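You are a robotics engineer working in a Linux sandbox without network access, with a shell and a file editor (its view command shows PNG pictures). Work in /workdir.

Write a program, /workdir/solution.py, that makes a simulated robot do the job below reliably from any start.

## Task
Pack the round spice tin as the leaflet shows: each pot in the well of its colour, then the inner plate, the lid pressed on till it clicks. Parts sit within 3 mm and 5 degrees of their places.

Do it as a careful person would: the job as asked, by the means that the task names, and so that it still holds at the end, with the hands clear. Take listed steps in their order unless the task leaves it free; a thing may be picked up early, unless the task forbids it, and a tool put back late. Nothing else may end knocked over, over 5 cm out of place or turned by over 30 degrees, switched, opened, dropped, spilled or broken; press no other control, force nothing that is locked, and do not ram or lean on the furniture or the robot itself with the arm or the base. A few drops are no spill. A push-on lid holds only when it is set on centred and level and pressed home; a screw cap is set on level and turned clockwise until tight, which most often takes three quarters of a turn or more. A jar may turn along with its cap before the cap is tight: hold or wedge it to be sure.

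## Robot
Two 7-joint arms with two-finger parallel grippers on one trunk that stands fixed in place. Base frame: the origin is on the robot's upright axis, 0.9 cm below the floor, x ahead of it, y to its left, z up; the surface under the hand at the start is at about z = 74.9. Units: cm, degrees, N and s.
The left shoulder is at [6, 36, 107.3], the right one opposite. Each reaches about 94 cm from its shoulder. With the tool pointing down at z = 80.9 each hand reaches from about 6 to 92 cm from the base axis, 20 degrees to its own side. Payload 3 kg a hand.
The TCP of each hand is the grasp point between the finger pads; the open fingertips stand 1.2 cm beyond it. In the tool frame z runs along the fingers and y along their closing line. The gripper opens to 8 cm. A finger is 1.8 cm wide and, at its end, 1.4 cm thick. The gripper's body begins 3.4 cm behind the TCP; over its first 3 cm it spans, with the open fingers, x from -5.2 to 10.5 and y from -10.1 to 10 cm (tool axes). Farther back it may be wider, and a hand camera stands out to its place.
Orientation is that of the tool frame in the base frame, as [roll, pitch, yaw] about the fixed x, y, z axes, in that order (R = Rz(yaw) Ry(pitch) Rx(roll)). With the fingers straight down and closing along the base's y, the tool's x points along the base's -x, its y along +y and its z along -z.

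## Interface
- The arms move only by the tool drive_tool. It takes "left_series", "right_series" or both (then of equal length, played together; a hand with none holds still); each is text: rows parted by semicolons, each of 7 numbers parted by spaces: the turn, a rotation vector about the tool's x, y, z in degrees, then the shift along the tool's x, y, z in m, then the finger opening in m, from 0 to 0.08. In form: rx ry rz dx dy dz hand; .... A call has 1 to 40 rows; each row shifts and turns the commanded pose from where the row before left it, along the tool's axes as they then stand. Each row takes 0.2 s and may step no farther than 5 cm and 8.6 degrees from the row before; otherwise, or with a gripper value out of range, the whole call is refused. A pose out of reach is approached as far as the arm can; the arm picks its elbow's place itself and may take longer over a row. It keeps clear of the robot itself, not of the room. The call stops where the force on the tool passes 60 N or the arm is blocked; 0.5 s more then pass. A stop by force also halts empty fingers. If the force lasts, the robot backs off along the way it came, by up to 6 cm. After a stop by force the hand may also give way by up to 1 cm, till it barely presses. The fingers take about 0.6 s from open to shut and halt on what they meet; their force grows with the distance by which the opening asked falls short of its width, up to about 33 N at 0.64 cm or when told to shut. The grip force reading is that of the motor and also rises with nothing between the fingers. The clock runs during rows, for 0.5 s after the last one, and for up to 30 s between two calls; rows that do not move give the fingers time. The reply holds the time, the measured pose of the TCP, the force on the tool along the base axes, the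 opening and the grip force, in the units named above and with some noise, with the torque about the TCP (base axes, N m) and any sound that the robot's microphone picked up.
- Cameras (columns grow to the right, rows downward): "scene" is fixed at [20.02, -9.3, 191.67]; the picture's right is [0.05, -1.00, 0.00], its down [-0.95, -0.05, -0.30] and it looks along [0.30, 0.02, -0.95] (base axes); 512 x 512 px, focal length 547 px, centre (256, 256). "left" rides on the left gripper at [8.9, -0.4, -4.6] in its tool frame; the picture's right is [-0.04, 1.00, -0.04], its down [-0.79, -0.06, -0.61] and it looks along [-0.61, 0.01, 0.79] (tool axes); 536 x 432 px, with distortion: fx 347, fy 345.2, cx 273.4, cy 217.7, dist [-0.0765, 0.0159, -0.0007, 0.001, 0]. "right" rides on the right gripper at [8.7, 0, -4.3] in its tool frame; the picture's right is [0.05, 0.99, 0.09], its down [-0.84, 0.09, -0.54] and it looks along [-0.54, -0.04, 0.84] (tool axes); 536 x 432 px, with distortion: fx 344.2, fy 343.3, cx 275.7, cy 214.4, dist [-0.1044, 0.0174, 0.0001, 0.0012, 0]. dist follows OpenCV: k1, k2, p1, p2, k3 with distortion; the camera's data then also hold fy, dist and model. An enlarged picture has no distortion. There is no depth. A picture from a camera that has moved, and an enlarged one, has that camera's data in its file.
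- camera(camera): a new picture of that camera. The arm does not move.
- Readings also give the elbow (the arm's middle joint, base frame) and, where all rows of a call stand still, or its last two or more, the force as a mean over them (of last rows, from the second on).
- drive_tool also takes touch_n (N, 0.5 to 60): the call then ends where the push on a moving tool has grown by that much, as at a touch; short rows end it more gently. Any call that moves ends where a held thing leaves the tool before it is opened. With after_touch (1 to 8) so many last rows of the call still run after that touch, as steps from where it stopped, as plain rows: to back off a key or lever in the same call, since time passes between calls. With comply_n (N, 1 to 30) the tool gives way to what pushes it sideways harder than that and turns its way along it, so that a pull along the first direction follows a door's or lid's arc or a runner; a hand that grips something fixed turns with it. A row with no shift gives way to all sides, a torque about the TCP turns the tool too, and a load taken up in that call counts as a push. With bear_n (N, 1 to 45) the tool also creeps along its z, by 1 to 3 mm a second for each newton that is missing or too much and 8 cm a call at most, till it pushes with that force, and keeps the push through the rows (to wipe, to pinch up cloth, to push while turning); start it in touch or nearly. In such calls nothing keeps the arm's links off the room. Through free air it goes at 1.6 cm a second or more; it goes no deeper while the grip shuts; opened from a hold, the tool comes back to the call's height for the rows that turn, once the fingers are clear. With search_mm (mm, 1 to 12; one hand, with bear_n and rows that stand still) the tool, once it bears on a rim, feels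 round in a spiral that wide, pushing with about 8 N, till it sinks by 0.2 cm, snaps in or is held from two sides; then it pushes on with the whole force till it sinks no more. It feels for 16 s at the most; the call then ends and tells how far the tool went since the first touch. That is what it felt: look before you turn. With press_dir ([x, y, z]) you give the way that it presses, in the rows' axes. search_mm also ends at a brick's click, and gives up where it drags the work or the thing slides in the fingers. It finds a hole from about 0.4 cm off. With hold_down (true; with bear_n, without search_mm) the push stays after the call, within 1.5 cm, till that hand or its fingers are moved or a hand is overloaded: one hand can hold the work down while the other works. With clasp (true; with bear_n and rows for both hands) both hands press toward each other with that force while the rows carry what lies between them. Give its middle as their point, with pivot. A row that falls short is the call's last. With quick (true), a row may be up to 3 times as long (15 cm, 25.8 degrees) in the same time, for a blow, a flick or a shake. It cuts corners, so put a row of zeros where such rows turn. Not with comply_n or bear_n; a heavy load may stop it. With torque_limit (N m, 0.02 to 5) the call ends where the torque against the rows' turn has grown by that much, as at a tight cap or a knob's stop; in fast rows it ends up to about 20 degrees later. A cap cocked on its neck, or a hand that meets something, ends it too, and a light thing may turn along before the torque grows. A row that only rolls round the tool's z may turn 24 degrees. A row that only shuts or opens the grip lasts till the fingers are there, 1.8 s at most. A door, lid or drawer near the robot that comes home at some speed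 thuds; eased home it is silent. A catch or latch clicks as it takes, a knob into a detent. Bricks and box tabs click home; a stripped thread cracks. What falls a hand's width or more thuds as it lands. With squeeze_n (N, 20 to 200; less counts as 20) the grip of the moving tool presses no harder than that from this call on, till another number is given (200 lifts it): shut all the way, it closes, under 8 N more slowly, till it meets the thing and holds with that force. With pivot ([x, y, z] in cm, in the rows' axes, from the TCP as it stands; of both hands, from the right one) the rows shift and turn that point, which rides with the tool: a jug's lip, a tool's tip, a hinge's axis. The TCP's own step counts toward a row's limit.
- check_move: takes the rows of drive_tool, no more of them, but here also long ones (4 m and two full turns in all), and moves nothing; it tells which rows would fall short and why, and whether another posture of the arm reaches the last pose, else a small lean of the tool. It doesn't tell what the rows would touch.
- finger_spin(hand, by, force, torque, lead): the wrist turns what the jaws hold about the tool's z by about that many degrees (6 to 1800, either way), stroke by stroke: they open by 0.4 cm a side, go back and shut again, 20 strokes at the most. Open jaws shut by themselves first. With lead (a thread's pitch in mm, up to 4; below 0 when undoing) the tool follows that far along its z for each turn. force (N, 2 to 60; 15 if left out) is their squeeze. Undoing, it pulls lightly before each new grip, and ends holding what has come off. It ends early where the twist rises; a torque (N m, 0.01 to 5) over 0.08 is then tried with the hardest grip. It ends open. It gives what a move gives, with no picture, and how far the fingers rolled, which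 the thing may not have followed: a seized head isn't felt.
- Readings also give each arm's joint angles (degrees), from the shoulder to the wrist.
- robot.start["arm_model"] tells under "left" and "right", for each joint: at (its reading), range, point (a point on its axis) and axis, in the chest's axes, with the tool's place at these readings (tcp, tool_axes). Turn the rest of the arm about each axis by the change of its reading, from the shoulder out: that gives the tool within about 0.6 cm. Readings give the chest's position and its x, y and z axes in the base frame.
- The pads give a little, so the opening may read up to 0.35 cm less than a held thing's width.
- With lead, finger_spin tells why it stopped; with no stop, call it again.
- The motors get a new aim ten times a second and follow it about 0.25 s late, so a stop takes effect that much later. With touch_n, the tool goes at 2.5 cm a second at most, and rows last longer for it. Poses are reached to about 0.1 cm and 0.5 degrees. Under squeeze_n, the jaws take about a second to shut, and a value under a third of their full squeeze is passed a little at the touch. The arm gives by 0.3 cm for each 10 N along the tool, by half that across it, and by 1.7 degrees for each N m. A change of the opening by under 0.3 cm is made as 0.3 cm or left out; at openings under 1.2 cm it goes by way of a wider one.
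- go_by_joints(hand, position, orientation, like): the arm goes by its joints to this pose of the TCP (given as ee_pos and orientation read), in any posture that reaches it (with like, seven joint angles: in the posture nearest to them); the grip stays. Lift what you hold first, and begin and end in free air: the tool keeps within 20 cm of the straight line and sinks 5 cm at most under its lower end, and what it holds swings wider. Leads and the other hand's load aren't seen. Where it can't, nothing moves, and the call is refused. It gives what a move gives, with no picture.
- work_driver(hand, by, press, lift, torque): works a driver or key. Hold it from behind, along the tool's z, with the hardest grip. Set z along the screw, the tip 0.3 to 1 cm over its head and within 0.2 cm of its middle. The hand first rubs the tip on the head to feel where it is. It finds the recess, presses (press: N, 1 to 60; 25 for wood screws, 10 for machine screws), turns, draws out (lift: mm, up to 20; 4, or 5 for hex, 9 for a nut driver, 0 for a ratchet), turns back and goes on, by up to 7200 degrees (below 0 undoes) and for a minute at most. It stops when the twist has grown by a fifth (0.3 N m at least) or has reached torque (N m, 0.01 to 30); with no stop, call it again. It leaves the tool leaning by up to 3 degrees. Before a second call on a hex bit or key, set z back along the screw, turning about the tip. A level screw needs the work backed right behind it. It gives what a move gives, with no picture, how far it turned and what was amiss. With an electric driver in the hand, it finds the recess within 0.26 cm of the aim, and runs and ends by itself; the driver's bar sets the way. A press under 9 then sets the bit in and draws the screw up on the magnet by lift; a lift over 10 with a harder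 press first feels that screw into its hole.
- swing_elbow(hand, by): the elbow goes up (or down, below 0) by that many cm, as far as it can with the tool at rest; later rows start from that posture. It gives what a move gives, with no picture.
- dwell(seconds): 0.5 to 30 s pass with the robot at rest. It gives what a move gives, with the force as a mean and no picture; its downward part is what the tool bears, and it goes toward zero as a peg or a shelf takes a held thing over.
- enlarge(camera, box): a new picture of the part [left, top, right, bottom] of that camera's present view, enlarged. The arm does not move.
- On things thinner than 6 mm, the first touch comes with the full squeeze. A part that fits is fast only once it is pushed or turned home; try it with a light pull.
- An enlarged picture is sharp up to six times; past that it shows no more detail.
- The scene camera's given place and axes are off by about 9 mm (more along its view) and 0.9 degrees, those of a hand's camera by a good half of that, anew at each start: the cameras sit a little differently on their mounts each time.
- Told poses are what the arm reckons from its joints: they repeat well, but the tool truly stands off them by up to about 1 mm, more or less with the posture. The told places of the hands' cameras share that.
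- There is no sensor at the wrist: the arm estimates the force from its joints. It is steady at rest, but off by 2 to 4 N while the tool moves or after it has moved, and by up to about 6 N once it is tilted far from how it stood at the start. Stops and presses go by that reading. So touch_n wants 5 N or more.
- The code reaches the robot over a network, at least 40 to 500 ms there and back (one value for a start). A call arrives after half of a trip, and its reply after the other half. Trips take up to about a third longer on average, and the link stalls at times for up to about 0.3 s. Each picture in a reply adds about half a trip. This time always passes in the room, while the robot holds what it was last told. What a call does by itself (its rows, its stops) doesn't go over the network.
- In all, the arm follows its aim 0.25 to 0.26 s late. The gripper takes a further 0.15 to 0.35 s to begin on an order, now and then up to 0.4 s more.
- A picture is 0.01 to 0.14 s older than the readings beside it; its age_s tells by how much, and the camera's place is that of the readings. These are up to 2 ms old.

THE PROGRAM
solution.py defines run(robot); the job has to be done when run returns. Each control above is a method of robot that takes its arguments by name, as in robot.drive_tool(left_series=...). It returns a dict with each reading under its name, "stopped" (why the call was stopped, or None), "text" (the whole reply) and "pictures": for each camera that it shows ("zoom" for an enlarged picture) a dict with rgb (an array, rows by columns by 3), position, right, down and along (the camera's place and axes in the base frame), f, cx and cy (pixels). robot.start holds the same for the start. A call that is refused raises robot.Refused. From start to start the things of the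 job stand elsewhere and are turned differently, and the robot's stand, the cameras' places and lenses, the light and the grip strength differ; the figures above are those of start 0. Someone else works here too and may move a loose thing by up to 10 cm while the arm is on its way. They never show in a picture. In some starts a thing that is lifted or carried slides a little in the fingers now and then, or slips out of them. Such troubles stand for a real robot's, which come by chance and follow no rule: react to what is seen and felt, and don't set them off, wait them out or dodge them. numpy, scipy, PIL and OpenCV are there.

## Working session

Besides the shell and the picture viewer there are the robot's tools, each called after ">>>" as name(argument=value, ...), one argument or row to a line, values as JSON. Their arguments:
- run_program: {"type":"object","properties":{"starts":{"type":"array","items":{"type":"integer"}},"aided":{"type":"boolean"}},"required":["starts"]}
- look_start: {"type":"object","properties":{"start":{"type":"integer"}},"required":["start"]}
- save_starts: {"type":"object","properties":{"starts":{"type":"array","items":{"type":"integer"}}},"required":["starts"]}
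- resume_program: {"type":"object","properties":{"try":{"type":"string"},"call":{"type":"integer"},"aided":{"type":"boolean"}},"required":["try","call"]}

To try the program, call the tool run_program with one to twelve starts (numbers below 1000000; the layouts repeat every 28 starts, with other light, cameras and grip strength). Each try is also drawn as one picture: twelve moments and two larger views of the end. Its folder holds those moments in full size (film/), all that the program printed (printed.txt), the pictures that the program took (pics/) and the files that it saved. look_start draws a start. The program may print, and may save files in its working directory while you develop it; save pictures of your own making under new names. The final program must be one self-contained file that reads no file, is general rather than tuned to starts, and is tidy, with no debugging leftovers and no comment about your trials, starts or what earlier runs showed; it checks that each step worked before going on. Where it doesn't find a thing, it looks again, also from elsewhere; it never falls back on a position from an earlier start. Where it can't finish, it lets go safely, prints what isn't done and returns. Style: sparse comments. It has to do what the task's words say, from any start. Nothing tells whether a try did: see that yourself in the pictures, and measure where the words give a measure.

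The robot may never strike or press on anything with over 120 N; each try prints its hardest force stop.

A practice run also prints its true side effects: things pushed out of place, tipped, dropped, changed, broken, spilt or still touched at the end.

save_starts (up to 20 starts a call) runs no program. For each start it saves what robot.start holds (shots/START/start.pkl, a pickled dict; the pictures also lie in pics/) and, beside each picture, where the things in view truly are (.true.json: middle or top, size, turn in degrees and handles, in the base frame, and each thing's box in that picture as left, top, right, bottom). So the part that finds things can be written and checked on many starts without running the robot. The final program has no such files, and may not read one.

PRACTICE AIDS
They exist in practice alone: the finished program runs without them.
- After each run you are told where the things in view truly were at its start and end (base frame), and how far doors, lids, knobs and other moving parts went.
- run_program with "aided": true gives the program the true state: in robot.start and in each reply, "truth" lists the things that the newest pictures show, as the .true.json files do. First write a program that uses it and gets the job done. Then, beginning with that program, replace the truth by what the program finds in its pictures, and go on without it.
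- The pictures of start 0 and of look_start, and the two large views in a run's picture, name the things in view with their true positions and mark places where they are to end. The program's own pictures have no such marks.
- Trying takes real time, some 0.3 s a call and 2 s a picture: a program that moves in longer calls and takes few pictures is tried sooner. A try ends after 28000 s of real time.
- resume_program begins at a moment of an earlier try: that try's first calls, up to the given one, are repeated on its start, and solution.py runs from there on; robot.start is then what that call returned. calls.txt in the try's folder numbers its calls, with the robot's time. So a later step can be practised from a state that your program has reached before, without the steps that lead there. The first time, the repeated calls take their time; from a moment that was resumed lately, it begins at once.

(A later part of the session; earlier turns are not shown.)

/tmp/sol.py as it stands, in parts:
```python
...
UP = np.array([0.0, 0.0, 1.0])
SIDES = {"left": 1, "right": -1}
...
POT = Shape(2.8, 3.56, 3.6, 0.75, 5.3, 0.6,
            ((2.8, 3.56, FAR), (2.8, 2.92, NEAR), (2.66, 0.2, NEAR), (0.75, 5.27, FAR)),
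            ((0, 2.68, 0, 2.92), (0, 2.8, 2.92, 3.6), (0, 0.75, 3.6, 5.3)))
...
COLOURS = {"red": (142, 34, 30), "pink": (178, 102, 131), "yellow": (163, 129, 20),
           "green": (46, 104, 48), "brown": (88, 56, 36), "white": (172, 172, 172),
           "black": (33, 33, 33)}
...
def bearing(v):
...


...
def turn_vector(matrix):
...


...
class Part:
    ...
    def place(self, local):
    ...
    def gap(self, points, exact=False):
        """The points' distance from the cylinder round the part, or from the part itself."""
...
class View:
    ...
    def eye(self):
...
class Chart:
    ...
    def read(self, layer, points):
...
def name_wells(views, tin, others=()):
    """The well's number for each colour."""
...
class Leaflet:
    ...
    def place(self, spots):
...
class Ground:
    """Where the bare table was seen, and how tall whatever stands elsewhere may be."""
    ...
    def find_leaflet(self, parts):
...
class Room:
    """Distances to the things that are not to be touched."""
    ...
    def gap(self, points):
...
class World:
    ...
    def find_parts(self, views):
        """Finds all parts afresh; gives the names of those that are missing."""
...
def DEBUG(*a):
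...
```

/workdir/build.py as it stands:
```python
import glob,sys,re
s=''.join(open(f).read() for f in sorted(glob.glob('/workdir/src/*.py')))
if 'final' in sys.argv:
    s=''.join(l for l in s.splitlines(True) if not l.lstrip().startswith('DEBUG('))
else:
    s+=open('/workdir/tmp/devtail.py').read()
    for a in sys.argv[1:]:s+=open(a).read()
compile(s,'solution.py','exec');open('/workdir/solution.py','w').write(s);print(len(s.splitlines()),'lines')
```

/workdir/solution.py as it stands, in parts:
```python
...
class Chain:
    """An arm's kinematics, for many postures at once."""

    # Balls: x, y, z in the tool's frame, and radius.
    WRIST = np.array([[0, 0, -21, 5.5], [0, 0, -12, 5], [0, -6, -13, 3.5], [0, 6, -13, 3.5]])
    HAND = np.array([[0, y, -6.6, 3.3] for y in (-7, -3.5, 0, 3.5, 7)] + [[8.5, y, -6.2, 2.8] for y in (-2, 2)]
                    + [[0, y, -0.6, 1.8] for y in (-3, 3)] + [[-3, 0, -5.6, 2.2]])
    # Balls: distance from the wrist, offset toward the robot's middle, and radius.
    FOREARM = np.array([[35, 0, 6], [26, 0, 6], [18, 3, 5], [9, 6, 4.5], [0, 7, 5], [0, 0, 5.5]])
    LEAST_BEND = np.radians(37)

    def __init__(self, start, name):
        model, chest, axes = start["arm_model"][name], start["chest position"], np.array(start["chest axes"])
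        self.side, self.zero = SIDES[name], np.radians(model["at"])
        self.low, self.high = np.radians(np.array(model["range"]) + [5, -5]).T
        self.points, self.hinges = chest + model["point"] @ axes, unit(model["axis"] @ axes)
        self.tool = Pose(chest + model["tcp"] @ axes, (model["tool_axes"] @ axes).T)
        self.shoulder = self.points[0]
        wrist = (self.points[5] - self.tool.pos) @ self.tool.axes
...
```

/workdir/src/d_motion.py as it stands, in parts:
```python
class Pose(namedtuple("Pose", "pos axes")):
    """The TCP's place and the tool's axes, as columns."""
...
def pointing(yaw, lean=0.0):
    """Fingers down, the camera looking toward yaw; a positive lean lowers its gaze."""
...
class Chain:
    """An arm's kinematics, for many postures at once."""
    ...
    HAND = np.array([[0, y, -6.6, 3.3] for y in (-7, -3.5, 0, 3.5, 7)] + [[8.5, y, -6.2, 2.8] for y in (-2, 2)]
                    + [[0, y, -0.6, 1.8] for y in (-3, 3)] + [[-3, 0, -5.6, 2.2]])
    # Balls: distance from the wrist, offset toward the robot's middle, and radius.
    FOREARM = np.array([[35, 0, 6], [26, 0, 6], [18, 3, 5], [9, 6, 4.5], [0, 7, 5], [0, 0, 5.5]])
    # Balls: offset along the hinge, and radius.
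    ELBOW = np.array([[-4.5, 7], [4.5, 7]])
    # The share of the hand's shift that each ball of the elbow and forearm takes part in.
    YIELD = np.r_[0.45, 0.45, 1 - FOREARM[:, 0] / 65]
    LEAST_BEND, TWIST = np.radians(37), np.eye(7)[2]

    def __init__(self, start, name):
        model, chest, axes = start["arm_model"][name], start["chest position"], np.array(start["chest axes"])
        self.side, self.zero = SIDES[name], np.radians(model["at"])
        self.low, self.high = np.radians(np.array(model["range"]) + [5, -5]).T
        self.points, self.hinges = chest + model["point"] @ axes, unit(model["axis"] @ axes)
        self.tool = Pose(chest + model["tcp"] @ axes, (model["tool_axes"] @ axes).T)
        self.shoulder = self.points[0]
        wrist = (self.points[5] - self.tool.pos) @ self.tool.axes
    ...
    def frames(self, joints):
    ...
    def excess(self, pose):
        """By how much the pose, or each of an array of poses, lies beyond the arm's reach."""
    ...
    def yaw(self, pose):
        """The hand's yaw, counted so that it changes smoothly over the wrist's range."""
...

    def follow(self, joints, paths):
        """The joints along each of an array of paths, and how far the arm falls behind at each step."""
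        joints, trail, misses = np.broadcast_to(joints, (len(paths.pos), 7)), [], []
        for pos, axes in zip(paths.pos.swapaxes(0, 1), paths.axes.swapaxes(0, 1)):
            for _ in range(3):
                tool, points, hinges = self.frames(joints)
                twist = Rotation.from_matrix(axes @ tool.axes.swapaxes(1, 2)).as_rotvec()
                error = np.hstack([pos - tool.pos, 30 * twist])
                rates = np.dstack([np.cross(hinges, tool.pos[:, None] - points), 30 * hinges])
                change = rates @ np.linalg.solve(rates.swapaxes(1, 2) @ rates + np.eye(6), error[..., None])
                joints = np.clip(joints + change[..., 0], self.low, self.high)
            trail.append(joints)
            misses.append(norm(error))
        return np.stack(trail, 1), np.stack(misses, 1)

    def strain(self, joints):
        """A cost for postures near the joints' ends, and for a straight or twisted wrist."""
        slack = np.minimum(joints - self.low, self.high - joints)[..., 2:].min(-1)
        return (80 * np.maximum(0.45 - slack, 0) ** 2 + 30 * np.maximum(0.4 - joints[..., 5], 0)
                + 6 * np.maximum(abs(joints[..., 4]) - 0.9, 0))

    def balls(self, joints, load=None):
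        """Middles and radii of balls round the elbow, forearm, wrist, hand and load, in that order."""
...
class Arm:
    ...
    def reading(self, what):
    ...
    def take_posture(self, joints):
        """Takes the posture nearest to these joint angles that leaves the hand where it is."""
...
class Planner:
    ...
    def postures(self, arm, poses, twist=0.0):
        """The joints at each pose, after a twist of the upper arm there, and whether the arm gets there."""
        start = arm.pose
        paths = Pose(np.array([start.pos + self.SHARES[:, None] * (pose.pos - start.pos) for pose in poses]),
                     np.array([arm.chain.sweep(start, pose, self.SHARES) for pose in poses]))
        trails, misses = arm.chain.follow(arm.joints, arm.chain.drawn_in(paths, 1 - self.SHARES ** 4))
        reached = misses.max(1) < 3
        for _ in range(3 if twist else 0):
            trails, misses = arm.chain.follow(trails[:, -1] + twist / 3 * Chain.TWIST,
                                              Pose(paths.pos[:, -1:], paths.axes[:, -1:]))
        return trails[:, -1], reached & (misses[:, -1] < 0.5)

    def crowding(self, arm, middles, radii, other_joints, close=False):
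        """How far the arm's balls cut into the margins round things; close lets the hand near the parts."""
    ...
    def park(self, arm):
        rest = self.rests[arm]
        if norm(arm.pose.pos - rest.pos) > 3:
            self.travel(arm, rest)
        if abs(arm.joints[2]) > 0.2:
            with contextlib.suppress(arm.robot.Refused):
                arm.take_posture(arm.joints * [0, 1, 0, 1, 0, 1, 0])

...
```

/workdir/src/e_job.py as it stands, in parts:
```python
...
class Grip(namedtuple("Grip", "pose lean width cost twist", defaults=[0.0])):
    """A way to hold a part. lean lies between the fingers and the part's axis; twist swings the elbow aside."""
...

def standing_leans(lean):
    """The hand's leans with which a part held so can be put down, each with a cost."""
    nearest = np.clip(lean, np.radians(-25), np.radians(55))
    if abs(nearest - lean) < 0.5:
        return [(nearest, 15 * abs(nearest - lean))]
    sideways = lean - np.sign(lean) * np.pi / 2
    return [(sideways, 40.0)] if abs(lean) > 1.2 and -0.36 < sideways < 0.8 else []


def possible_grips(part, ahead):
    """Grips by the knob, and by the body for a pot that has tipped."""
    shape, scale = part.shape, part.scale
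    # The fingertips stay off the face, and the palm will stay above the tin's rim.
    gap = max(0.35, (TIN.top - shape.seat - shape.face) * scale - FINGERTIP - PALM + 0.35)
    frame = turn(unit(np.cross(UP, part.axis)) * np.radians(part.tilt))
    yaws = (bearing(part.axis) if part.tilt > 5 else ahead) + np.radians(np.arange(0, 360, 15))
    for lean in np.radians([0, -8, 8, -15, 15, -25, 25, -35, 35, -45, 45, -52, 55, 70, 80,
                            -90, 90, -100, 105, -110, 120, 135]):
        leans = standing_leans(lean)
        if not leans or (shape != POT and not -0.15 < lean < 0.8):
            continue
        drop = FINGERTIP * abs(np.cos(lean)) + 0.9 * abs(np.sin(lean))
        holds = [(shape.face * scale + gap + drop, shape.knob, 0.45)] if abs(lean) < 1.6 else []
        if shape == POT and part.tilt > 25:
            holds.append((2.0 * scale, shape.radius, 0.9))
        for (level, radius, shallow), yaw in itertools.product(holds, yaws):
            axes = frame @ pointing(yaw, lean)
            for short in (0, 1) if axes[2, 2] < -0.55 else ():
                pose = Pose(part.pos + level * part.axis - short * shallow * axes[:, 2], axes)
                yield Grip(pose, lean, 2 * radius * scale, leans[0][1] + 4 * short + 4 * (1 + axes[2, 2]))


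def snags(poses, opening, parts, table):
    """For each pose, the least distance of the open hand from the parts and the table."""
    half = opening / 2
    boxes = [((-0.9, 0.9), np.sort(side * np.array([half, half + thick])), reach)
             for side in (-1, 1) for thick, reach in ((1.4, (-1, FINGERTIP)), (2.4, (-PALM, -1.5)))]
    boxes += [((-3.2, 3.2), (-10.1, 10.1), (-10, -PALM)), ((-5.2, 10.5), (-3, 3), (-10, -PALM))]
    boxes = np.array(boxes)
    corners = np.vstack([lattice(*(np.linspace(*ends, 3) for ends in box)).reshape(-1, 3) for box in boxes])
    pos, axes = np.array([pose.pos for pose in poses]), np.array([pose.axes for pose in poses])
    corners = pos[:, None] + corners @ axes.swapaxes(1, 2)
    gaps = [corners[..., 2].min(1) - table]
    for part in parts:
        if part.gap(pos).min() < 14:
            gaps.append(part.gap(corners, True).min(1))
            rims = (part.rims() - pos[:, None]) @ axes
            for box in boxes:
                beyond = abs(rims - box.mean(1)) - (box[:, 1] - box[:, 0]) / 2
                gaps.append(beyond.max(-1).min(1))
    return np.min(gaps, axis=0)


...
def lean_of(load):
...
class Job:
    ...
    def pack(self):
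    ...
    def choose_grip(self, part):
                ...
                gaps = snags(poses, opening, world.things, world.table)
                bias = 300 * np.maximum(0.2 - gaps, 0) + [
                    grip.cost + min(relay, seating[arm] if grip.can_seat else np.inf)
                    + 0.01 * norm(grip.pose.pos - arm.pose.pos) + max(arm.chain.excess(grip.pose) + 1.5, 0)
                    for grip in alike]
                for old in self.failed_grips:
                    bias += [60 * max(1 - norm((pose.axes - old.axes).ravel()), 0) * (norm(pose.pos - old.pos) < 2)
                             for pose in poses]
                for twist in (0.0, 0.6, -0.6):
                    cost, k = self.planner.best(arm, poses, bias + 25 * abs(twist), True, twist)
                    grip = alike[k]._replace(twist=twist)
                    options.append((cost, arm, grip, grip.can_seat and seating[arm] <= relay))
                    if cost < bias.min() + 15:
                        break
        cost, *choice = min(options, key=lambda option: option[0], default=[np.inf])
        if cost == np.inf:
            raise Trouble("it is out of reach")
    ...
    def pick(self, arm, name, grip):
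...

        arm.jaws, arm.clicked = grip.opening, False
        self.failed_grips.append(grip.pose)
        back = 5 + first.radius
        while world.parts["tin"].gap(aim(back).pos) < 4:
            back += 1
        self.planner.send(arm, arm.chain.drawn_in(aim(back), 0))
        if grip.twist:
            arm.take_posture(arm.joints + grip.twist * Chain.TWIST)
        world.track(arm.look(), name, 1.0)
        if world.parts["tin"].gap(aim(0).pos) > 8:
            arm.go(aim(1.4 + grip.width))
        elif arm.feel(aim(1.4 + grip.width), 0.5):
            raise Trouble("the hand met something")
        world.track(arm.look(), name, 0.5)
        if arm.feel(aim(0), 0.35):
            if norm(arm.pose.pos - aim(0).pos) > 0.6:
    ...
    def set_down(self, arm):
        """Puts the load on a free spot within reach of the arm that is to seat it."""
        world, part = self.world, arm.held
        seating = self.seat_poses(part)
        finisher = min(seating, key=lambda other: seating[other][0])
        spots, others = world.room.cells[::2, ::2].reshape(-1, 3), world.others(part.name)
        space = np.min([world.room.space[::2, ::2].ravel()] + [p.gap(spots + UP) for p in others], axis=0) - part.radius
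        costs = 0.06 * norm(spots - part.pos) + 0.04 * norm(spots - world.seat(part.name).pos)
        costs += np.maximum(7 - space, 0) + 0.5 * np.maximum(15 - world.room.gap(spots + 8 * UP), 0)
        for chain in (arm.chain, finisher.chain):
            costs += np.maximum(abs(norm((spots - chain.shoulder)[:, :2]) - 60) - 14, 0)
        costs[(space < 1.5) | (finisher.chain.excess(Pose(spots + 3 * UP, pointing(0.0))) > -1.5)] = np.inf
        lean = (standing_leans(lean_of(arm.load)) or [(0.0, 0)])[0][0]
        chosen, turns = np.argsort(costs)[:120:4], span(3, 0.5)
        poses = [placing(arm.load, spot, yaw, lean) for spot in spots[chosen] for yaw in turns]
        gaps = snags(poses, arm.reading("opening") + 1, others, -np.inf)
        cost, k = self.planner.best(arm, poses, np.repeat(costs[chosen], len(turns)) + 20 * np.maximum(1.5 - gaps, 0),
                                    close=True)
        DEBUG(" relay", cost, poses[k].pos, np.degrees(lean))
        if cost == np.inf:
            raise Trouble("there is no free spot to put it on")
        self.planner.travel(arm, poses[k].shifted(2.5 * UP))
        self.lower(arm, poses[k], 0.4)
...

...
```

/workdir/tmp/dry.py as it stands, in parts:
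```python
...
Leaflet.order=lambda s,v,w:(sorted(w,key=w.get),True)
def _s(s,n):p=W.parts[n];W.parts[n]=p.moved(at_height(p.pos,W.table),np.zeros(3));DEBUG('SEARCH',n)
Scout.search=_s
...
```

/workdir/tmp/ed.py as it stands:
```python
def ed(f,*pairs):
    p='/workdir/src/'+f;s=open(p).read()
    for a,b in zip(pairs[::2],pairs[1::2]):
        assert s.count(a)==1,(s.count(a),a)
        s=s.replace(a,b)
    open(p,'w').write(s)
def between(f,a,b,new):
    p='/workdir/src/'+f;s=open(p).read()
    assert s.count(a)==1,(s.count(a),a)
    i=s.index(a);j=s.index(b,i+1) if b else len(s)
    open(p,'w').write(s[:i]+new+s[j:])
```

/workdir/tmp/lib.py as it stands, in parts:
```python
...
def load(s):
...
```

```bash
cd /workdir/tmp; grep TROUBLE dry_012_start12.txt | head -2; grep -B6 -m1 TROUBLE dry_012_start12.txt; cat > mkw.py <<'E'
# world after the survey of a recorded run, with the current code -> job (kinematic only)
from lib import *
class Still:
    class Refused(Exception):pass
    def __init__(s,st):s.start=st
    def camera(s,camera):return {}
def getjob(s,fresh=False):
    st,rec=pickle.load(open(f'/workdir/runs/{s}/rec.pkl','rb'));job=Job(Still(st));f=f'/workdir/tmp/w_{s}.pkl'
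    if fresh or not os.path.exists(f):
        T,V,W=load(s);W.find_parts(V[:12]);lf=Ground(V[:12],W.table).find_leaflet(W.things)
        n=int([l for l in open(f'/workdir/runs/{s}/log.txt') if l[4:8]=='tin '][0].split()[0]);V=[v for v in V if v.call<=n]
        W.room=Room(Ground([v for v in V if v.eye[2]>W.table+38],W.table),W.things,lf);W.wells=name_wells(V,W.parts['tin']);W.leaflet=lf
        pickle.dump((W,T),open(f,'wb'))
    W,T=pickle.load(open(f,'rb'));job.world=job.planner.world=job.scout.world=W
    for a in job.arms:
        r=job.planner.rests[a];q=a.chain.follow(np.radians([0,-28,0,116,0,92,0]),Pose(np.tile(r.pos,(1,5,1)),np.tile(r.axes,(1,5,1,1))))[0][0,-1]
        a.readings.update({a.name+'_ee_pos':r.pos,a.name+'_orientation':Rotation.from_matrix(r.axes).as_euler('xyz',True),a.name+'_joint angles':np.degrees(q)})
    return job,W,T
E
cat > a.py <<'E'
from mkw import *
job,W,T=getjob('012_start2');P=job.planner;arm=job.arms[1];part=W.parts['brown'];print(W.leaflet.pose,W.leaflet.place([.5,0]))
for n in COLOURS:
    if n!='brown':W.pack(n)
G=[g for g in possible_grips(part,bearing(part.pos-arm.chain.shoulder)) if arm.chain.excess(g.pose)<=0]
poses=[g.pose for g in G];sn=snags(poses,3.3,W.things,W.table);R=[]
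for tw in (0,.6,-.6,-.9):
    q,ok=P.postures(arm,poses,tw);m,r=arm.chain.balls(q);gap=W.room.gap(m)-r;cr=P.crowding(arm,m,r,P.resting[job.arms[0]],True)
    for k,g in enumerate(G):R.append((cr[k]+arm.chain.strain(q[k])+300*max(.2-sn[k],0),ok[k],tw,round(np.degrees(g.lean)),round(np.degrees(arm.chain.yaw(g.pose))),np.array([gap[k,:2].min(),gap[k,2:8].min(),gap[k,8:].min(),sn[k],arm.chain.strain(q[k])]),np.degrees(q[k]).round()))
for r in sorted(R,key=lambda r:r[0])[:22]:print(round(r[0]),*r[1:])
print(W.room.clutter[16:29,35:50])
E
python3 a.py
```

```text
[87.09 -9.68 -0.05 39.37  1.08] [ 86.05 -29.34  73.6 ]
33 True -0.9 -35 13 [ 0.69 10.34  1.62  0.54  0.  ] [ -0.  75.  -3.  49.  28.  23. -36.]
52 True -0.6 -35 13 [0.1  9.72 1.62 0.54 0.16] [ -3.  75.   1.  50.  21.  23. -33.]
60 True -0.9 -35 13 [0.01 9.81 1.31 0.35 0.  ] [ -0.  77.  -4.  46.  28.  24. -35.]
62 True -0.9 -35 -2 [ 2.12 11.63 -0.27  0.54  2.05] [ 3. 75. -9. 52. 17. 19. -8.]
67 True -0.6 -35 -2 [ 1.6  11.08 -0.27  0.54  2.28] [ 2. 75. -6. 52. 11. 19. -6.]
74 True -0.9 -35 -2 [ 1.46 11.13 -0.51  0.31  1.55] [  4.  77. -10.  49.  18.  20.  -8.]
76 True -0.6 -35 13 [-0.6   9.17  1.31  0.35  0.  ] [ -2.  77.   0.  47.  22.  24. -32.]
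78 True -0.9 -45 -2 [ 1.01 10.23  0.01  0.54 10.68] [-0. 75. -2. 58.  7.  3. -5.]
81 True -0.9 -45 28 [-1.18  8.43  4.19  0.47  0.  ] [ -6.  76.   7.  49.  46.  24. -73.]
82 True -0.6 -45 -2 [ 0.83 10.03  0.    0.54 10.71] [-1. 75. -1. 58.  5.  2. -3.]
83 True -0.9 -35 28 [-1.25  8.73  3.59  0.62  0.  ] [ -2.  79.  -5.  41.  39.  35. -57.]
85 True -0.6 -35 -2 [ 0.91 10.56 -0.51  0.31  1.79] [ 2. 76. -6. 49. 12. 20. -6.]
85 True 0 -35 13 [-1.06  8.48  1.62  0.54  0.72] [ -7.  75.   8.  50.   9.  22. -27.]
87 True -0.9 -45 13 [-1.01  8.3   2.11  0.6   7.87] [ -8.  75.  13.  56.  24.   8. -45.]
88 True 0 -35 -2 [ 0.55 10.03 -0.27  0.54  2.46] [-2. 75.  0. 52.  0. 18. -0.]
91 True 0 -45 -2 [ 0.5   9.68  0.    0.54 10.74] [-2. 75.  0. 58. -0.  2.  0.]
98 True -0.6 -45 13 [-1.36  7.88  2.11  0.6   8.11] [ -9.  75.  14.  56.  20.   7. -42.]
101 True -0.9 -45 -2 [ 0.44  9.85 -0.33  0.27 10.18] [-0. 76. -2. 55.  8.  3. -6.]
102 True 0.6 -45 -2 [ 0.15  9.3   0.    0.54 10.71] [-3. 75.  1. 58. -5.  2.  4.]
102 True -0.9 -45 28 [-1.83  7.93  3.83  0.33  0.  ] [ -6.  77.   7.  47.  46.  24. -72.]
102 True -0.6 -45 28 [-1.83  7.66  4.19  0.47  0.46] [ -9.  76.  12.  50.  39.  22. -71.]
105 True -0.6 -35 28 [-1.9   8.06  3.59  0.62  0.  ] [ -4.  79.   1.  41.  31.  34. -54.]
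[[ 0.  0.  0.  0.  0.  0.  0.  0.  0.  0.  0.  0.  0.  0.  0.]
 [ 0.  0.  0.  0.  0.  0.  0.  0.  0.  0.  0.  0.  0.  0.  0.]
 [ 0.  0.  0.  0.  0.  0.  0.  0.  0.  0.  0.  0.  0.  0.  0.]
 [ 0.  0.  0.  0.  0. 25. 27. 27. 27. 25.  0.  0.  0.  0.  0.]
 [ 0.  0.  0. 23. 25. 27. 29. 29. 29. 27. 25. 25.  0.  0.  0.]
 [ 0.  0.  0. 25. 27. 27. 29. 29. 29. 27. 27. 25. 25.  0.  0.]
 [ 0.  0.  9. 25. 27. 29. 29. 29. 29. 29. 27. 25. 25.  0.  0.]
 [ 0.  0. 23. 25. 27. 29. 29. 29. 29. 29. 27. 25. 25.  0.  0.]
 [ 0.  0. 23. 25. 25. 27. 29. 29. 29. 27. 27. 25.  0.  0.  0.]
 [ 0.  0.  0.  0.  0. 23. 27. 27. 27. 27.  0.  0.  0.  0.  0.]
 [ 0.  0.  0.  0.  0.  0.  0.  0.  0.  0.  0.  0.  0.  0.  0.]
 [ 0.  0.  0.  0.  0.  0.  0.  0.  0.  0.  0.  0.  0.  0.  0.]
 [ 0.  0.  0.  0.  0.  0.  0.  0.  0.  0.  0.  0.  0.  0.  0.]]
```

```bash
cd /workdir/tmp; python3 - <<'E'
from ed import *
ed('d_motion.py',
"    LEAST_BEND, TWIST = np.radians(37), np.eye(7)[2]\n","    LEAST_BEND = np.radians(37)\n",
"def follow(self, joints, paths):","def follow(self, joints, paths, locked=()):",
"""30 * hinges])
""","""30 * hinges])
                rates[:, locked] = 0
""",
"""                twist = Rotation.from_matrix(axes @ tool.axes.swapaxes(1, 2)).as_rotvec()
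                error = np.hstack([pos - tool.pos, 30 * twist])
""","""                skew = turn_vector(axes @ tool.axes.swapaxes(1, 2))
                error = np.hstack([pos - tool.pos, 30 * skew])
""",
"    def strain(self, joints):",'''    def twisted(self, joints, twist):
        """These postures with the upper arm turned to the given angle and the hand at rest, and their misses."""
        tool = self.frames(joints)[0]
        for angles in np.linspace(joints[:, 2], twist, 7)[1:]:
            joints = np.c_[joints[:, :2], angles, joints[:, 3:]]
            trails, misses = self.follow(joints, Pose(tool.pos[:, None], tool.axes[:, None]), locked=[2])
            joints = trails[:, 0]
        return joints, misses[:, 0]

    def strain(self, joints):''',
"""        reached = misses.max(1) < 3
        for _ in range(3 if twist else 0):
            trails, misses = arm.chain.follow(trails[:, -1] + twist / 3 * Chain.TWIST,
                                              Pose(paths.pos[:, -1:], paths.axes[:, -1:]))
        return trails[:, -1], reached & (misses[:, -1] < 0.5)
""","""        joints, short = arm.chain.twisted(trails[:, -1], twist) if twist else (trails[:, -1], misses[:, -1])
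        return joints, (short < 0.5) & (misses.max(1) < 3)
""")
ed('e_job.py',"arm.take_posture(arm.joints + grip.twist * Chain.TWIST)","arm.take_posture(arm.chain.twisted(arm.joints[None], grip.twist)[0][0])",
"(0.0, 0.6, -0.6)","(0.0, 0.45, -0.45)")
s=open('dry.py').read().replace("DEBUG('SEARCH',n)","DEBUG('SEARCH',n);W.lost.remove(n)").replace("+.8*UP","+1.2*UP")
open('dry.py','w').write(s)
E
sed -i 's/(0,.6,-.6,-.9)/(0,.45,-.45)/; s/\[:22\]/[:6]/; /clutter/d' a.py; python3 a.py;bash dall 012_start{2,12}; grep -A13 "grasp brown" dry_012_start2.txt | grep -v drive
```

```text
[87.09 -9.68 -0.05 39.37  1.08] [ 86.05 -29.34  73.6 ]
5 True -0.45 -45 28 [ 2.61 12.13  4.19  0.47  3.32] [  8.  79. -26.  46.  83.  35. -79.]
7 True -0.45 -45 13 [ 4.49 12.37  2.11  0.6   3.47] [ 12.  79. -26.  50.  80.  22. -65.]
9 True -0.45 -35 13 [ 3.29 12.36  1.62  0.54  0.62] [ 10.  79. -26.  46.  58.  30. -45.]
9 True -0.45 -45 28 [ 1.79 11.42  3.83  0.33  3.21] [  8.  81. -26.  44.  82.  35. -78.]
10 True -0.45 -45 13 [ 3.74 12.02  1.76  0.28  3.25] [ 12.  80. -26.  47.  79.  22. -63.]
15 True -0.45 -35 13 [ 2.43 12.07  1.31  0.35  0.51] [  9.  81. -26.  43.  56.  31. -43.]
012_start2 cpu 38.231149673461914 sim 459.6 miss 1
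012_start12 cpu 38.68105721473694 sim 469.0 miss 0
012_start2   0 grasp brown 39.81 right 27.91 -45.00 1.51 10.41 -0.45 False
012_start12   0  route right 1 62.06 5.78 21.54
012_start12   0 grasp green 27.66 right -47.89 -45.00 1.46 6.41 0.00 False
  0 grasp brown 39.81 right 27.91 -45.00 1.51 10.41 -0.45 False
  0  route right 0 1.55 0.00 54.41
  0   posture right [0.58 -28.46 1.69 116.30 0.80 92.16 2.09]
  0  route right 25 4.00 0.00 54.41
  0   posture right [12.01 59.84 -25.78 72.61 89.10 36.09 -92.94]
  0  relay 3.40 [76.30 -52.47 80.08] -25.00
  0  route right 10 25.88 0.62 8.99
--
  0 grasp brown 0.32 right 105.78 0.00 1.51 0.00 0.00 True
  0  route right 12 1.99 0.00 54.41
  0 MISS 15.48 [0.52 -32.20 1.74 121.66 0.87 90.52 2.19] [45.00 -34.00 128.00]
  0   posture right [0.51 -28.47 1.74 116.31 0.83 92.16 2.07]
  0  route right 0 1.84 0.00 54.41
  0  route right 1 14.76 0.00 15.77
```

```bash
cd /workdir/tmp; python3 - <<'E'
from lib import *
for s in range(28):
    st=pickle.load(open(f'/workdir/shots/{s}/start.pkl','rb'));o=[]
    for h in SIDES:
        p=st['pictures'][h];R=Rotation.from_euler('xyz',st[h+'_orientation'],True).as_matrix()
        o+=[(np.array(p['position'])-st[h+'_ee_pos'])@R,np.array(p['along'])@R,round(p['f'])]
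    print(s,*o)
E
```

```text
0 [ 8.88 -0.57 -4.51] [-0.61  0.01  0.79] 347 [ 8.85 -0.07 -4.23] [-0.54 -0.04  0.84] 344
1 [ 9.14 -0.04 -4.51] [-0.62 -0.03  0.79] 379 [ 8.7  -0.38 -4.  ] [-0.63  0.02  0.78] 335
2 [ 9.06  0.52 -4.39] [-0.61  0.06  0.79] 316 [ 8.77 -0.61 -4.48] [-0.58 -0.05  0.81] 360
3 [ 8.31  0.25 -4.53] [-0.62 -0.02  0.79] 322 [ 9.55 -0.3  -4.6 ] [-0.57  0.05  0.82] 365
4 [ 9.06 -0.82 -4.45] [-0.63 -0.04  0.78] 355 [ 9.37 -0.26 -4.35] [-0.56  0.06  0.83] 368
5 [ 8.79 -0.49 -4.39] [-0.5  -0.05  0.86] 314 [ 8.41 -0.21 -4.26] [-0.62  0.03  0.78] 336
6 [ 8.87  0.1  -4.64] [-0.51  0.06  0.86] 317 [ 9.27  0.28 -4.67] [-0.55 -0.02  0.84] 345
7 [ 8.45  0.42 -4.4 ] [-0.6  -0.07  0.79] 321 [ 8.99 -0.14 -4.16] [-0.57 -0.03  0.82] 290
8 [ 8.75  0.05 -4.73] [-0.51  0.04  0.86] 309 [ 8.62 -0.21 -4.3 ] [-0.62 -0.04  0.78] 385
9 [ 9.14  0.32 -4.21] [-0.49 -0.    0.87] 323 [ 8.67 -0.48 -4.28] [-0.58 -0.06  0.82] 330
10 [ 8.75 -0.51 -4.39] [-0.62 -0.04  0.79] 378 [ 8.8  -0.5  -4.17] [-0.62  0.02  0.79] 349
11 [ 8.61 -0.21 -4.72] [-0.48  0.06  0.87] 379 [ 8.7   0.33 -4.26] [-0.5   0.03  0.87] 362
12 [ 8.58 -0.02 -4.5 ] [-0.5  -0.07  0.86] 331 [ 9.11  0.36 -4.38] [-0.63 -0.02  0.78] 371
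13 [ 9.45 -0.11 -4.84] [-0.62 -0.05  0.79] 372 [ 9.44 -0.53 -4.57] [-0.53  0.05  0.85] 389
14 [ 9.39 -0.56 -4.62] [-0.52 -0.06  0.85] 379 [ 9.49 -0.46 -4.53] [-0.49  0.02  0.87] 351
15 [ 8.5  -0.26 -4.22] [-0.61 -0.07  0.79] 325 [ 8.81  0.1  -4.49] [-0.49 -0.03  0.87] 349
16 [ 8.42 -0.57 -4.37] [-0.56 -0.04  0.82] 356 [ 9.08 -0.09 -4.74] [-0.58  0.05  0.81] 375
17 [ 8.46  0.25 -4.23] [-0.51  0.02  0.86] 371 [ 8.64 -0.36 -4.5 ] [-0.61 -0.07  0.79] 364
18 [ 8.3   0.47 -4.42] [-0.55  0.02  0.84] 382 [ 8.43 -0.58 -4.2 ] [-0.52 -0.04  0.85] 296
19 [ 8.81 -0.7  -4.48] [-0.57  0.03  0.82] 300 [ 8.42 -0.26 -4.22] [-0.52 -0.04  0.85] 360
20 [ 8.38 -0.23 -4.22] [-0.6  -0.03  0.8 ] 299 [ 9.54 -0.1  -4.64] [-0.62 -0.05  0.78] 328
21 [ 9.54 -0.16 -4.81] [-0.54  0.03  0.84] 323 [ 9.12  0.12 -4.16] [-0.5   0.05  0.87] 314
22 [ 8.23  0.22 -4.41] [-0.56 -0.02  0.83] 349 [ 9.42  0.02 -4.69] [-0.57 -0.05  0.82] 317
23 [ 8.62 -0.59 -4.18] [-0.53 -0.01  0.85] 369 [ 8.62  0.55 -4.54] [-0.58 -0.    0.82] 326
24 [ 8.65  0.06 -4.52] [-0.63 -0.06  0.78] 322 [ 8.9   0.51 -4.3 ] [-0.5   0.01  0.86] 311
25 [ 9.4   0.26 -4.74] [-0.53 -0.06  0.84] 324 [ 9.32  0.36 -4.71] [-0.61  0.06  0.79] 309
26 [ 8.77 -0.72 -4.67] [-0.6   0.01  0.8 ] 308 [ 9.16  0.05 -4.56] [-0.5  -0.    0.87] 308
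27 [ 8.96 -0.4  -4.42] [-0.55  0.01  0.83] 316 [ 8.89  0.49 -4.46] [-0.54  0.02  0.84] 350
```

```bash
cd /workdir/tmp; python3 - <<'E'
from ed import *
ed('e_job.py','''def standing_leans(lean):
    """The hand's leans with which a part held so can be put down, each with a cost."""
    nearest = np.clip(lean, np.radians(-25), np.radians(55))
    if abs(nearest - lean) < 0.5:
        return [(nearest, 15 * abs(nearest - lean))]
    sideways = lean - np.sign(lean) * np.pi / 2
    return [(sideways, 40.0)] if abs(lean) > 1.2 and -0.36 < sideways < 0.8 else []
''','''def standing_lean(lean, width):
    """The hand's lean with which a part held so is best put down, and a cost for the tilt that is left."""
    nearest = np.clip(lean, np.radians(-40 if width < 4 else -22), np.radians(55))
    if abs(nearest - lean) < 0.5:
        return nearest, 15 * abs(nearest - lean)
    sideways = lean - np.sign(lean) * np.pi / 2
    return (sideways, 40.0) if abs(lean) > 1.2 and -0.36 < sideways < 0.8 else (nearest, np.inf)
''',
"-35, 35, -45, 45, -52, 55","-33, 35, -40, 45, -48, 55",
"""        leans = standing_leans(lean)
        if not leans or (shape != POT and not -0.15 < lean < 0.8):
""","""        if shape != POT and not -0.15 < lean < 0.8:
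""",
"""            axes = frame @ pointing(yaw, lean)
            for short in (0, 1) if axes[2, 2] < -0.55 else ():
""","""            axes, width = frame @ pointing(yaw, lean), 2 * radius * scale
            cost = standing_lean(lean, width)[1] + 4 * (1 + axes[2, 2])
            for short in (0, 1) if axes[2, 2] < -0.55 and cost < np.inf else ():
""",
"yield Grip(pose, lean, 2 * radius * scale, leans[0][1] + 4 * short + 4 * (1 + axes[2, 2]))","yield Grip(pose, lean, width, cost + 4 * short)",
"((-5.2, 10.5), (-3, 3)","((-5.2, 11.3), (-3, 3)",
"lean = (standing_leans(lean_of(arm.load)) or [(0.0, 0)])[0][0]","lean, _ = standing_lean(lean_of(arm.load), arm.reading(\"opening\"))")
ed('d_motion.py',"arm.take_posture(arm.joints * [","arm.take_posture(self.resting[arm] * [")
E
cd ..; python3 build.py
```

```text
1878 lines
```

>>> run_program(
  starts=[2,4,11,13,14,15,16,17,18,19],
  aided=true,
)

```text
start 2: the program ran to its end; ended at 596 s after 265 calls; force stops 0; side effects: none; picture: runs/013_start2/film.png
truly, at the start (base frame, cm): round spice tin middle [62.7, -17.4, 78.1], turned -95.0 degrees; fennel pot middle [59.7, -65.5, 76.4], turned -118.0 degrees; salt pot middle [78.0, -19.7, 76.4], turned 110.0 degrees; chilli pot middle [44.9, -61.0, 76.4], turned 59.0 degrees; mustard pot middle [75.5, 14.9, 76.4], turned 109.0 degrees; ajwain pot middle [93.6, -39.2, 76.4], turned -111.0 degrees; turmeric pot middle [77.5, 6.8, 76.4], turned 148.0 degrees; rock salt pot middle [81.1, -37.0, 76.4], turned 51.0 degrees; brass inner plate middle [55.1, 10.4, 74.8], turned 127.0 degrees; spice tin lid middle [61.6, -40.8, 75.3], turned 71.0 degrees; vacuum flask middle [37.2, -47.8, 87.0], turned -103.0 degrees
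truly, at the end (base frame, cm): round spice tin middle [62.6, -17.5, 78.1], turned -95.0 degrees; brass inner plate middle [62.6, -17.3, 81.1], turned 98.0 degrees; spice tin lid middle [62.6, -17.5, 83.4], turned 105.0 degrees; vacuum flask middle [37.2, -47.8, 87.0], turned -103.0 degrees
The tin is packed and its lid has clicked.

start 4: the program ran to its end; ended at 818 s after 323 calls; force stops 0; side effects: none; picture: runs/013_start4/film.png
truly, at the start (base frame, cm): round spice tin middle [55.9, 0.3, 77.5], turned 94.0 degrees; salt pot middle [88.4, -32.4, 75.9], turned 43.0 degrees; rock salt pot middle [54.9, 34.2, 75.9], turned 167.0 degrees; chilli pot middle [84.7, -19.4, 75.9], turned -65.0 degrees; fennel pot middle [81.3, 43.9, 75.9], turned -144.0 degrees; ajwain pot middle [74.0, -0.6, 75.9], turned 29.0 degrees; turmeric pot middle [69.6, -42.2, 75.9], turned 14.0 degrees; mustard pot middle [85.2, -1.4, 75.9], turned -115.0 degrees; brass inner plate middle [75.0, 26.6, 74.4], turned 97.0 degrees; spice tin lid middle [68.5, -25.1, 74.9], turned 76.0 degrees; kitchen roll middle [45.0, 47.0, 84.9], turned -173.0 degrees
truly, at the end (base frame, cm): round spice tin middle [55.8, 0.2, 77.5], turned 95.0 degrees; brass inner plate middle [55.8, 0.3, 80.3], turned 60.0 degrees; spice tin lid middle [55.8, 0.2, 82.5], turned 111.0 degrees
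green pot: it isn't where it was; looking again
red pot: it slipped out of the fingers; looking again
yellow pot: it slipped out of the fingers; looking again
The tin is packed and its lid has clicked.

start 11: the program ran to its end; ended at 631 s after 294 calls; force stops 0; side effects: none; picture: runs/013_start11/film.png
truly, at the start (base frame, cm): round spice tin middle [60.1, 22.4, 78.6], turned -171.0 degrees; fennel pot middle [87.8, 34.7, 77.0], turned 128.0 degrees; salt pot middle [80.9, 23.3, 77.0], turned 85.0 degrees; chilli pot middle [70.4, -23.1, 77.0], turned 81.0 degrees; mustard pot middle [79.6, -3.3, 77.0], turned -88.0 degrees; ajwain pot middle [60.3, 62.6, 77.0], turned 32.0 degrees; turmeric pot middle [78.7, -22.4, 77.0], turned 147.0 degrees; rock salt pot middle [70.7, -1.1, 77.0], turned -78.0 degrees; brass inner plate middle [49.3, -8.3, 75.5], turned 78.0 degrees; spice tin lid middle [72.6, 44.0, 76.0], turned -10.0 degrees; vacuum flask middle [49.5, 46.8, 87.8], turned -84.0 degrees; pepper mill middle [70.8, -41.5, 83.5], turned -61.0 degrees
truly, at the end (base frame, cm): round spice tin middle [60.1, 22.4, 78.6], turned -171.0 degrees; spice tin lid middle [60.1, 22.4, 83.5], turned -31.0 degrees; vacuum flask middle [49.5, 46.8, 87.8], turned -84.0 degrees
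brown pot: it slipped out of the fingers; looking again
The tin is packed and its lid has clicked.

start 13: the program ran to its end; ended at 690 s after 311 calls; force stops 0; side effects: none; picture: runs/013_start13/film.png
truly, at the start (base frame, cm): round spice tin middle [68.6, 13.7, 78.1], turned 102.0 degrees; ajwain pot middle [56.4, 55.8, 76.3], turned 64.0 degrees; fennel pot middle [72.3, -25.4, 76.3], turned 42.0 degrees; chilli pot middle [80.8, 35.4, 76.3], turned -79.0 degrees; mustard pot middle [84.8, -19.3, 76.3], turned -174.0 degrees; salt pot middle [84.6, 41.8, 76.3], turned 17.0 degrees; turmeric pot middle [64.0, -25.9, 76.3], turned -146.0 degrees; rock salt pot middle [76.8, -5.6, 76.3], turned 157.0 degrees; brass inner plate middle [41.9, 33.1, 74.6], turned -49.0 degrees; spice tin lid middle [58.8, -7.0, 75.2], turned 88.0 degrees; kulfi mould middle [68.1, 40.3, 78.2], turned 16.0 degrees; leaflet middle [95.0, 11.6, 87.0], turned -90.0 degrees
truly, at the end (base frame, cm): round spice tin middle [68.6, 13.7, 78.1], turned 102.0 degrees; spice tin lid middle [68.6, 13.7, 83.7], turned 111.0 degrees
red pot: it isn't where it was; looking again
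pink pot: it slipped out of the fingers; looking again
The tin is packed and its lid has clicked.

start 14: the program ran to its end; ended at 644 s after 261 calls; force stops 0; side effects: none; picture: runs/013_start14/film.png
truly, at the start (base frame, cm): round spice tin middle [67.4, -9.3, 77.3], turned -80.0 degrees; ajwain pot middle [47.5, 32.1, 75.7], turned 180.0 degrees; fennel pot middle [60.8, 37.5, 75.7], turned 60.0 degrees; chilli pot middle [77.4, -31.4, 75.7], turned 60.0 degrees; mustard pot middle [82.0, 15.6, 75.7], turned -114.0 degrees; salt pot middle [80.8, -18.1, 75.7], turned 105.0 degrees; turmeric pot middle [63.5, -50.2, 75.7], turned -159.0 degrees; rock salt pot middle [81.6, -38.6, 75.7], turned 60.0 degrees; brass inner plate middle [58.5, -28.9, 74.1], turned 15.0 degrees; spice tin lid middle [62.7, 19.5, 74.6], turned 84.0 degrees; vacuum flask middle [81.2, 36.2, 86.3], turned 90.0 degrees; water bottle middle [46.9, -56.2, 86.3], turned 65.0 degrees
truly, at the end (base frame, cm): round spice tin middle [67.4, -9.3, 77.3], turned -80.0 degrees; spice tin lid middle [67.4, -9.3, 82.6], turned 56.0 degrees
green pot: it isn't where it was; looking again
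The tin is packed and its lid has clicked.

start 15: the program ran to its end; ended at 553 s after 256 calls; force stops 0; side effects: none; picture: runs/013_start15/film.png
truly, at the start (base frame, cm): round spice tin middle [57.7, 3.7, 79.5], turned -152.0 degrees; mustard pot middle [57.3, 49.7, 77.7], turned -71.0 degrees; rock salt pot middle [76.5, 2.7, 77.7], turned 131.0 degrees; chilli pot middle [65.0, -41.6, 77.7], turned 150.0 degrees; salt pot middle [85.8, -18.4, 77.7], turned -37.0 degrees; turmeric pot middle [82.8, 28.8, 77.7], turned -144.0 degrees; ajwain pot middle [80.3, 13.8, 77.7], turned 93.0 degrees; fennel pot middle [91.7, -41.8, 77.7], turned 67.0 degrees; brass inner plate middle [61.3, 26.1, 76.0], turned -174.0 degrees; spice tin lid middle [61.2, -22.7, 76.6], turned -148.0 degrees; oil bottle middle [43.4, 36.5, 87.5], turned 39.0 degrees; leaflet middle [100.1, 17.5, 88.4], turned -80.0 degrees
truly, at the end (base frame, cm): round spice tin middle [57.8, 4.4, 79.5], turned -154.0 degrees; brass inner plate middle [57.9, 4.4, 82.5], turned 166.0 degrees; spice tin lid middle [57.8, 4.4, 85.0], turned -116.0 degrees; oil bottle middle [43.4, 36.5, 87.5], turned 39.0 degrees
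The tin is packed and its lid has clicked.

start 16: the program ran to its end; ended at 531 s after 246 calls; force stops 0; side effects: none; picture: runs/013_start16/film.png
truly, at the start (base frame, cm): round spice tin middle [50.1, 1.3, 77.5], turned -100.0 degrees; mustard pot middle [77.6, 32.1, 75.8], turned -20.0 degrees; rock salt pot middle [73.0, -5.0, 75.8], turned -29.0 degrees; chilli pot middle [72.3, -43.5, 75.8], turned -17.0 degrees; salt pot middle [65.0, 27.7, 75.8], turned -131.0 degrees; ajwain pot middle [69.6, 40.7, 75.8], turned -125.0 degrees; turmeric pot middle [67.5, 11.9, 75.8], turned 77.0 degrees; fennel pot middle [80.5, -27.9, 75.8], turned 61.0 degrees; brass inner plate middle [54.0, -25.8, 74.2], turned -164.0 degrees; spice tin lid middle [48.8, 24.8, 74.7], turned -58.0 degrees; vacuum flask middle [35.7, 49.2, 86.4], turned -18.0 degrees
truly, at the end (base frame, cm): round spice tin middle [50.2, 1.2, 77.5], turned -100.0 degrees; brass inner plate middle [50.2, 1.3, 80.4], turned -157.0 degrees; spice tin lid middle [50.2, 1.2, 82.8], turned -68.0 degrees; vacuum flask middle [35.7, 49.2, 86.4], turned -18.0 degrees
brown pot: it slipped out of the fingers; looking again
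The tin is packed and its lid has clicked.

start 17: the program ran to its end; ended at 842 s after 344 calls; force stops 0; side effects: none; picture: runs/013_start17/film.png
truly, at the start (base frame, cm): round spice tin middle [52.3, -10.7, 79.4], turned -172.0 degrees; rock salt pot middle [79.4, 0.5, 77.7], turned 35.0 degrees; salt pot middle [42.2, 27.7, 77.7], turned -18.0 degrees; chilli pot middle [62.8, -54.7, 77.7], turned -177.0 degrees; fennel pot middle [69.5, 32.6, 77.7], turned -35.0 degrees; ajwain pot middle [73.3, -13.4, 77.7], turned 122.0 degrees; mustard pot middle [79.0, -34.1, 77.7], turned 95.0 degrees; turmeric pot middle [78.4, 20.2, 77.7], turned 46.0 degrees; brass inner plate middle [57.9, 15.2, 76.1], turned -96.0 degrees; spice tin lid middle [49.2, -37.0, 76.6], turned -93.0 degrees; steel tumbler middle [47.7, 42.7, 79.7], turned 139.0 degrees; leaflet middle [96.4, -3.0, 87.3], turned -90.0 degrees
truly, at the end (base frame, cm): round spice tin middle [52.3, -10.7, 79.4], turned -172.0 degrees; brass inner plate middle [52.3, -10.6, 82.4], turned -127.0 degrees; spice tin lid middle [52.3, -10.7, 84.8], turned -47.0 degrees
red pot: it slipped out of the fingers; looking again
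brown pot: it isn't where it was; looking again
brown pot: it isn't where it was; looking again
brown pot: it slipped out of the fingers; looking again
plate: it slipped out of the fingers; looking again
The tin is packed and its lid has clicked.

start 18: the program ran to its end; ended at 628 s after 289 calls; force stops 0; side effects: none; picture: runs/013_start18/film.png
truly, at the start (base frame, cm): round spice tin middle [73.6, 20.0, 79.0], turned -81.0 degrees; rock salt pot middle [75.7, -9.4, 77.4], turned -116.0 degrees; fennel pot middle [75.5, 1.2, 77.4], turned 85.0 degrees; chilli pot middle [87.6, 41.2, 77.4], turned -72.0 degrees; turmeric pot middle [66.9, -23.4, 77.4], turned 150.0 degrees; mustard pot middle [69.6, 61.0, 77.4], turned 84.0 degrees; salt pot middle [51.9, 13.2, 77.4], turned 50.0 degrees; ajwain pot middle [62.4, 61.8, 77.4], turned -41.0 degrees; brass inner plate middle [58.6, 42.2, 75.9], turned 122.0 degrees; spice tin lid middle [55.2, -8.2, 76.4], turned 93.0 degrees; kulfi mould middle [55.5, -38.0, 79.6], turned 69.0 degrees
truly, at the end (base frame, cm): round spice tin middle [73.4, 20.0, 79.0], turned -81.0 degrees; spice tin lid middle [73.4, 20.0, 84.0], turned 135.0 degrees
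The tin is packed and its lid has clicked.

start 19: the program ran to its end; ended at 535 s after 239 calls; force stops 0; side effects: none; picture: runs/013_start19/film.png
truly, at the start (base frame, cm): round spice tin middle [62.0, -1.8, 78.2], turned 84.0 degrees; fennel pot middle [71.6, -47.9, 76.6], turned -128.0 degrees; rock salt pot middle [82.3, -33.4, 76.6], turned -153.0 degrees; chilli pot middle [81.9, 24.0, 76.6], turned 94.0 degrees; ajwain pot middle [59.1, 47.5, 76.6], turned 179.0 degrees; mustard pot middle [80.4, 41.6, 76.6], turned 154.0 degrees; turmeric pot middle [72.7, -11.7, 76.6], turned -172.0 degrees; salt pot middle [83.5, -4.1, 76.6], turned -5.0 degrees; brass inner plate middle [54.3, 25.4, 75.1], turned -26.0 degrees; spice tin lid middle [55.7, -22.4, 75.6], turned 163.0 degrees
truly, at the end (base frame, cm): round spice tin middle [61.9, -1.9, 78.2], turned 85.0 degrees; brass inner plate middle [61.8, -1.8, 81.0], turned -44.0 degrees; spice tin lid middle [61.9, -1.9, 83.2], turned -167.0 degrees
The tin is packed and its lid has clicked.
```

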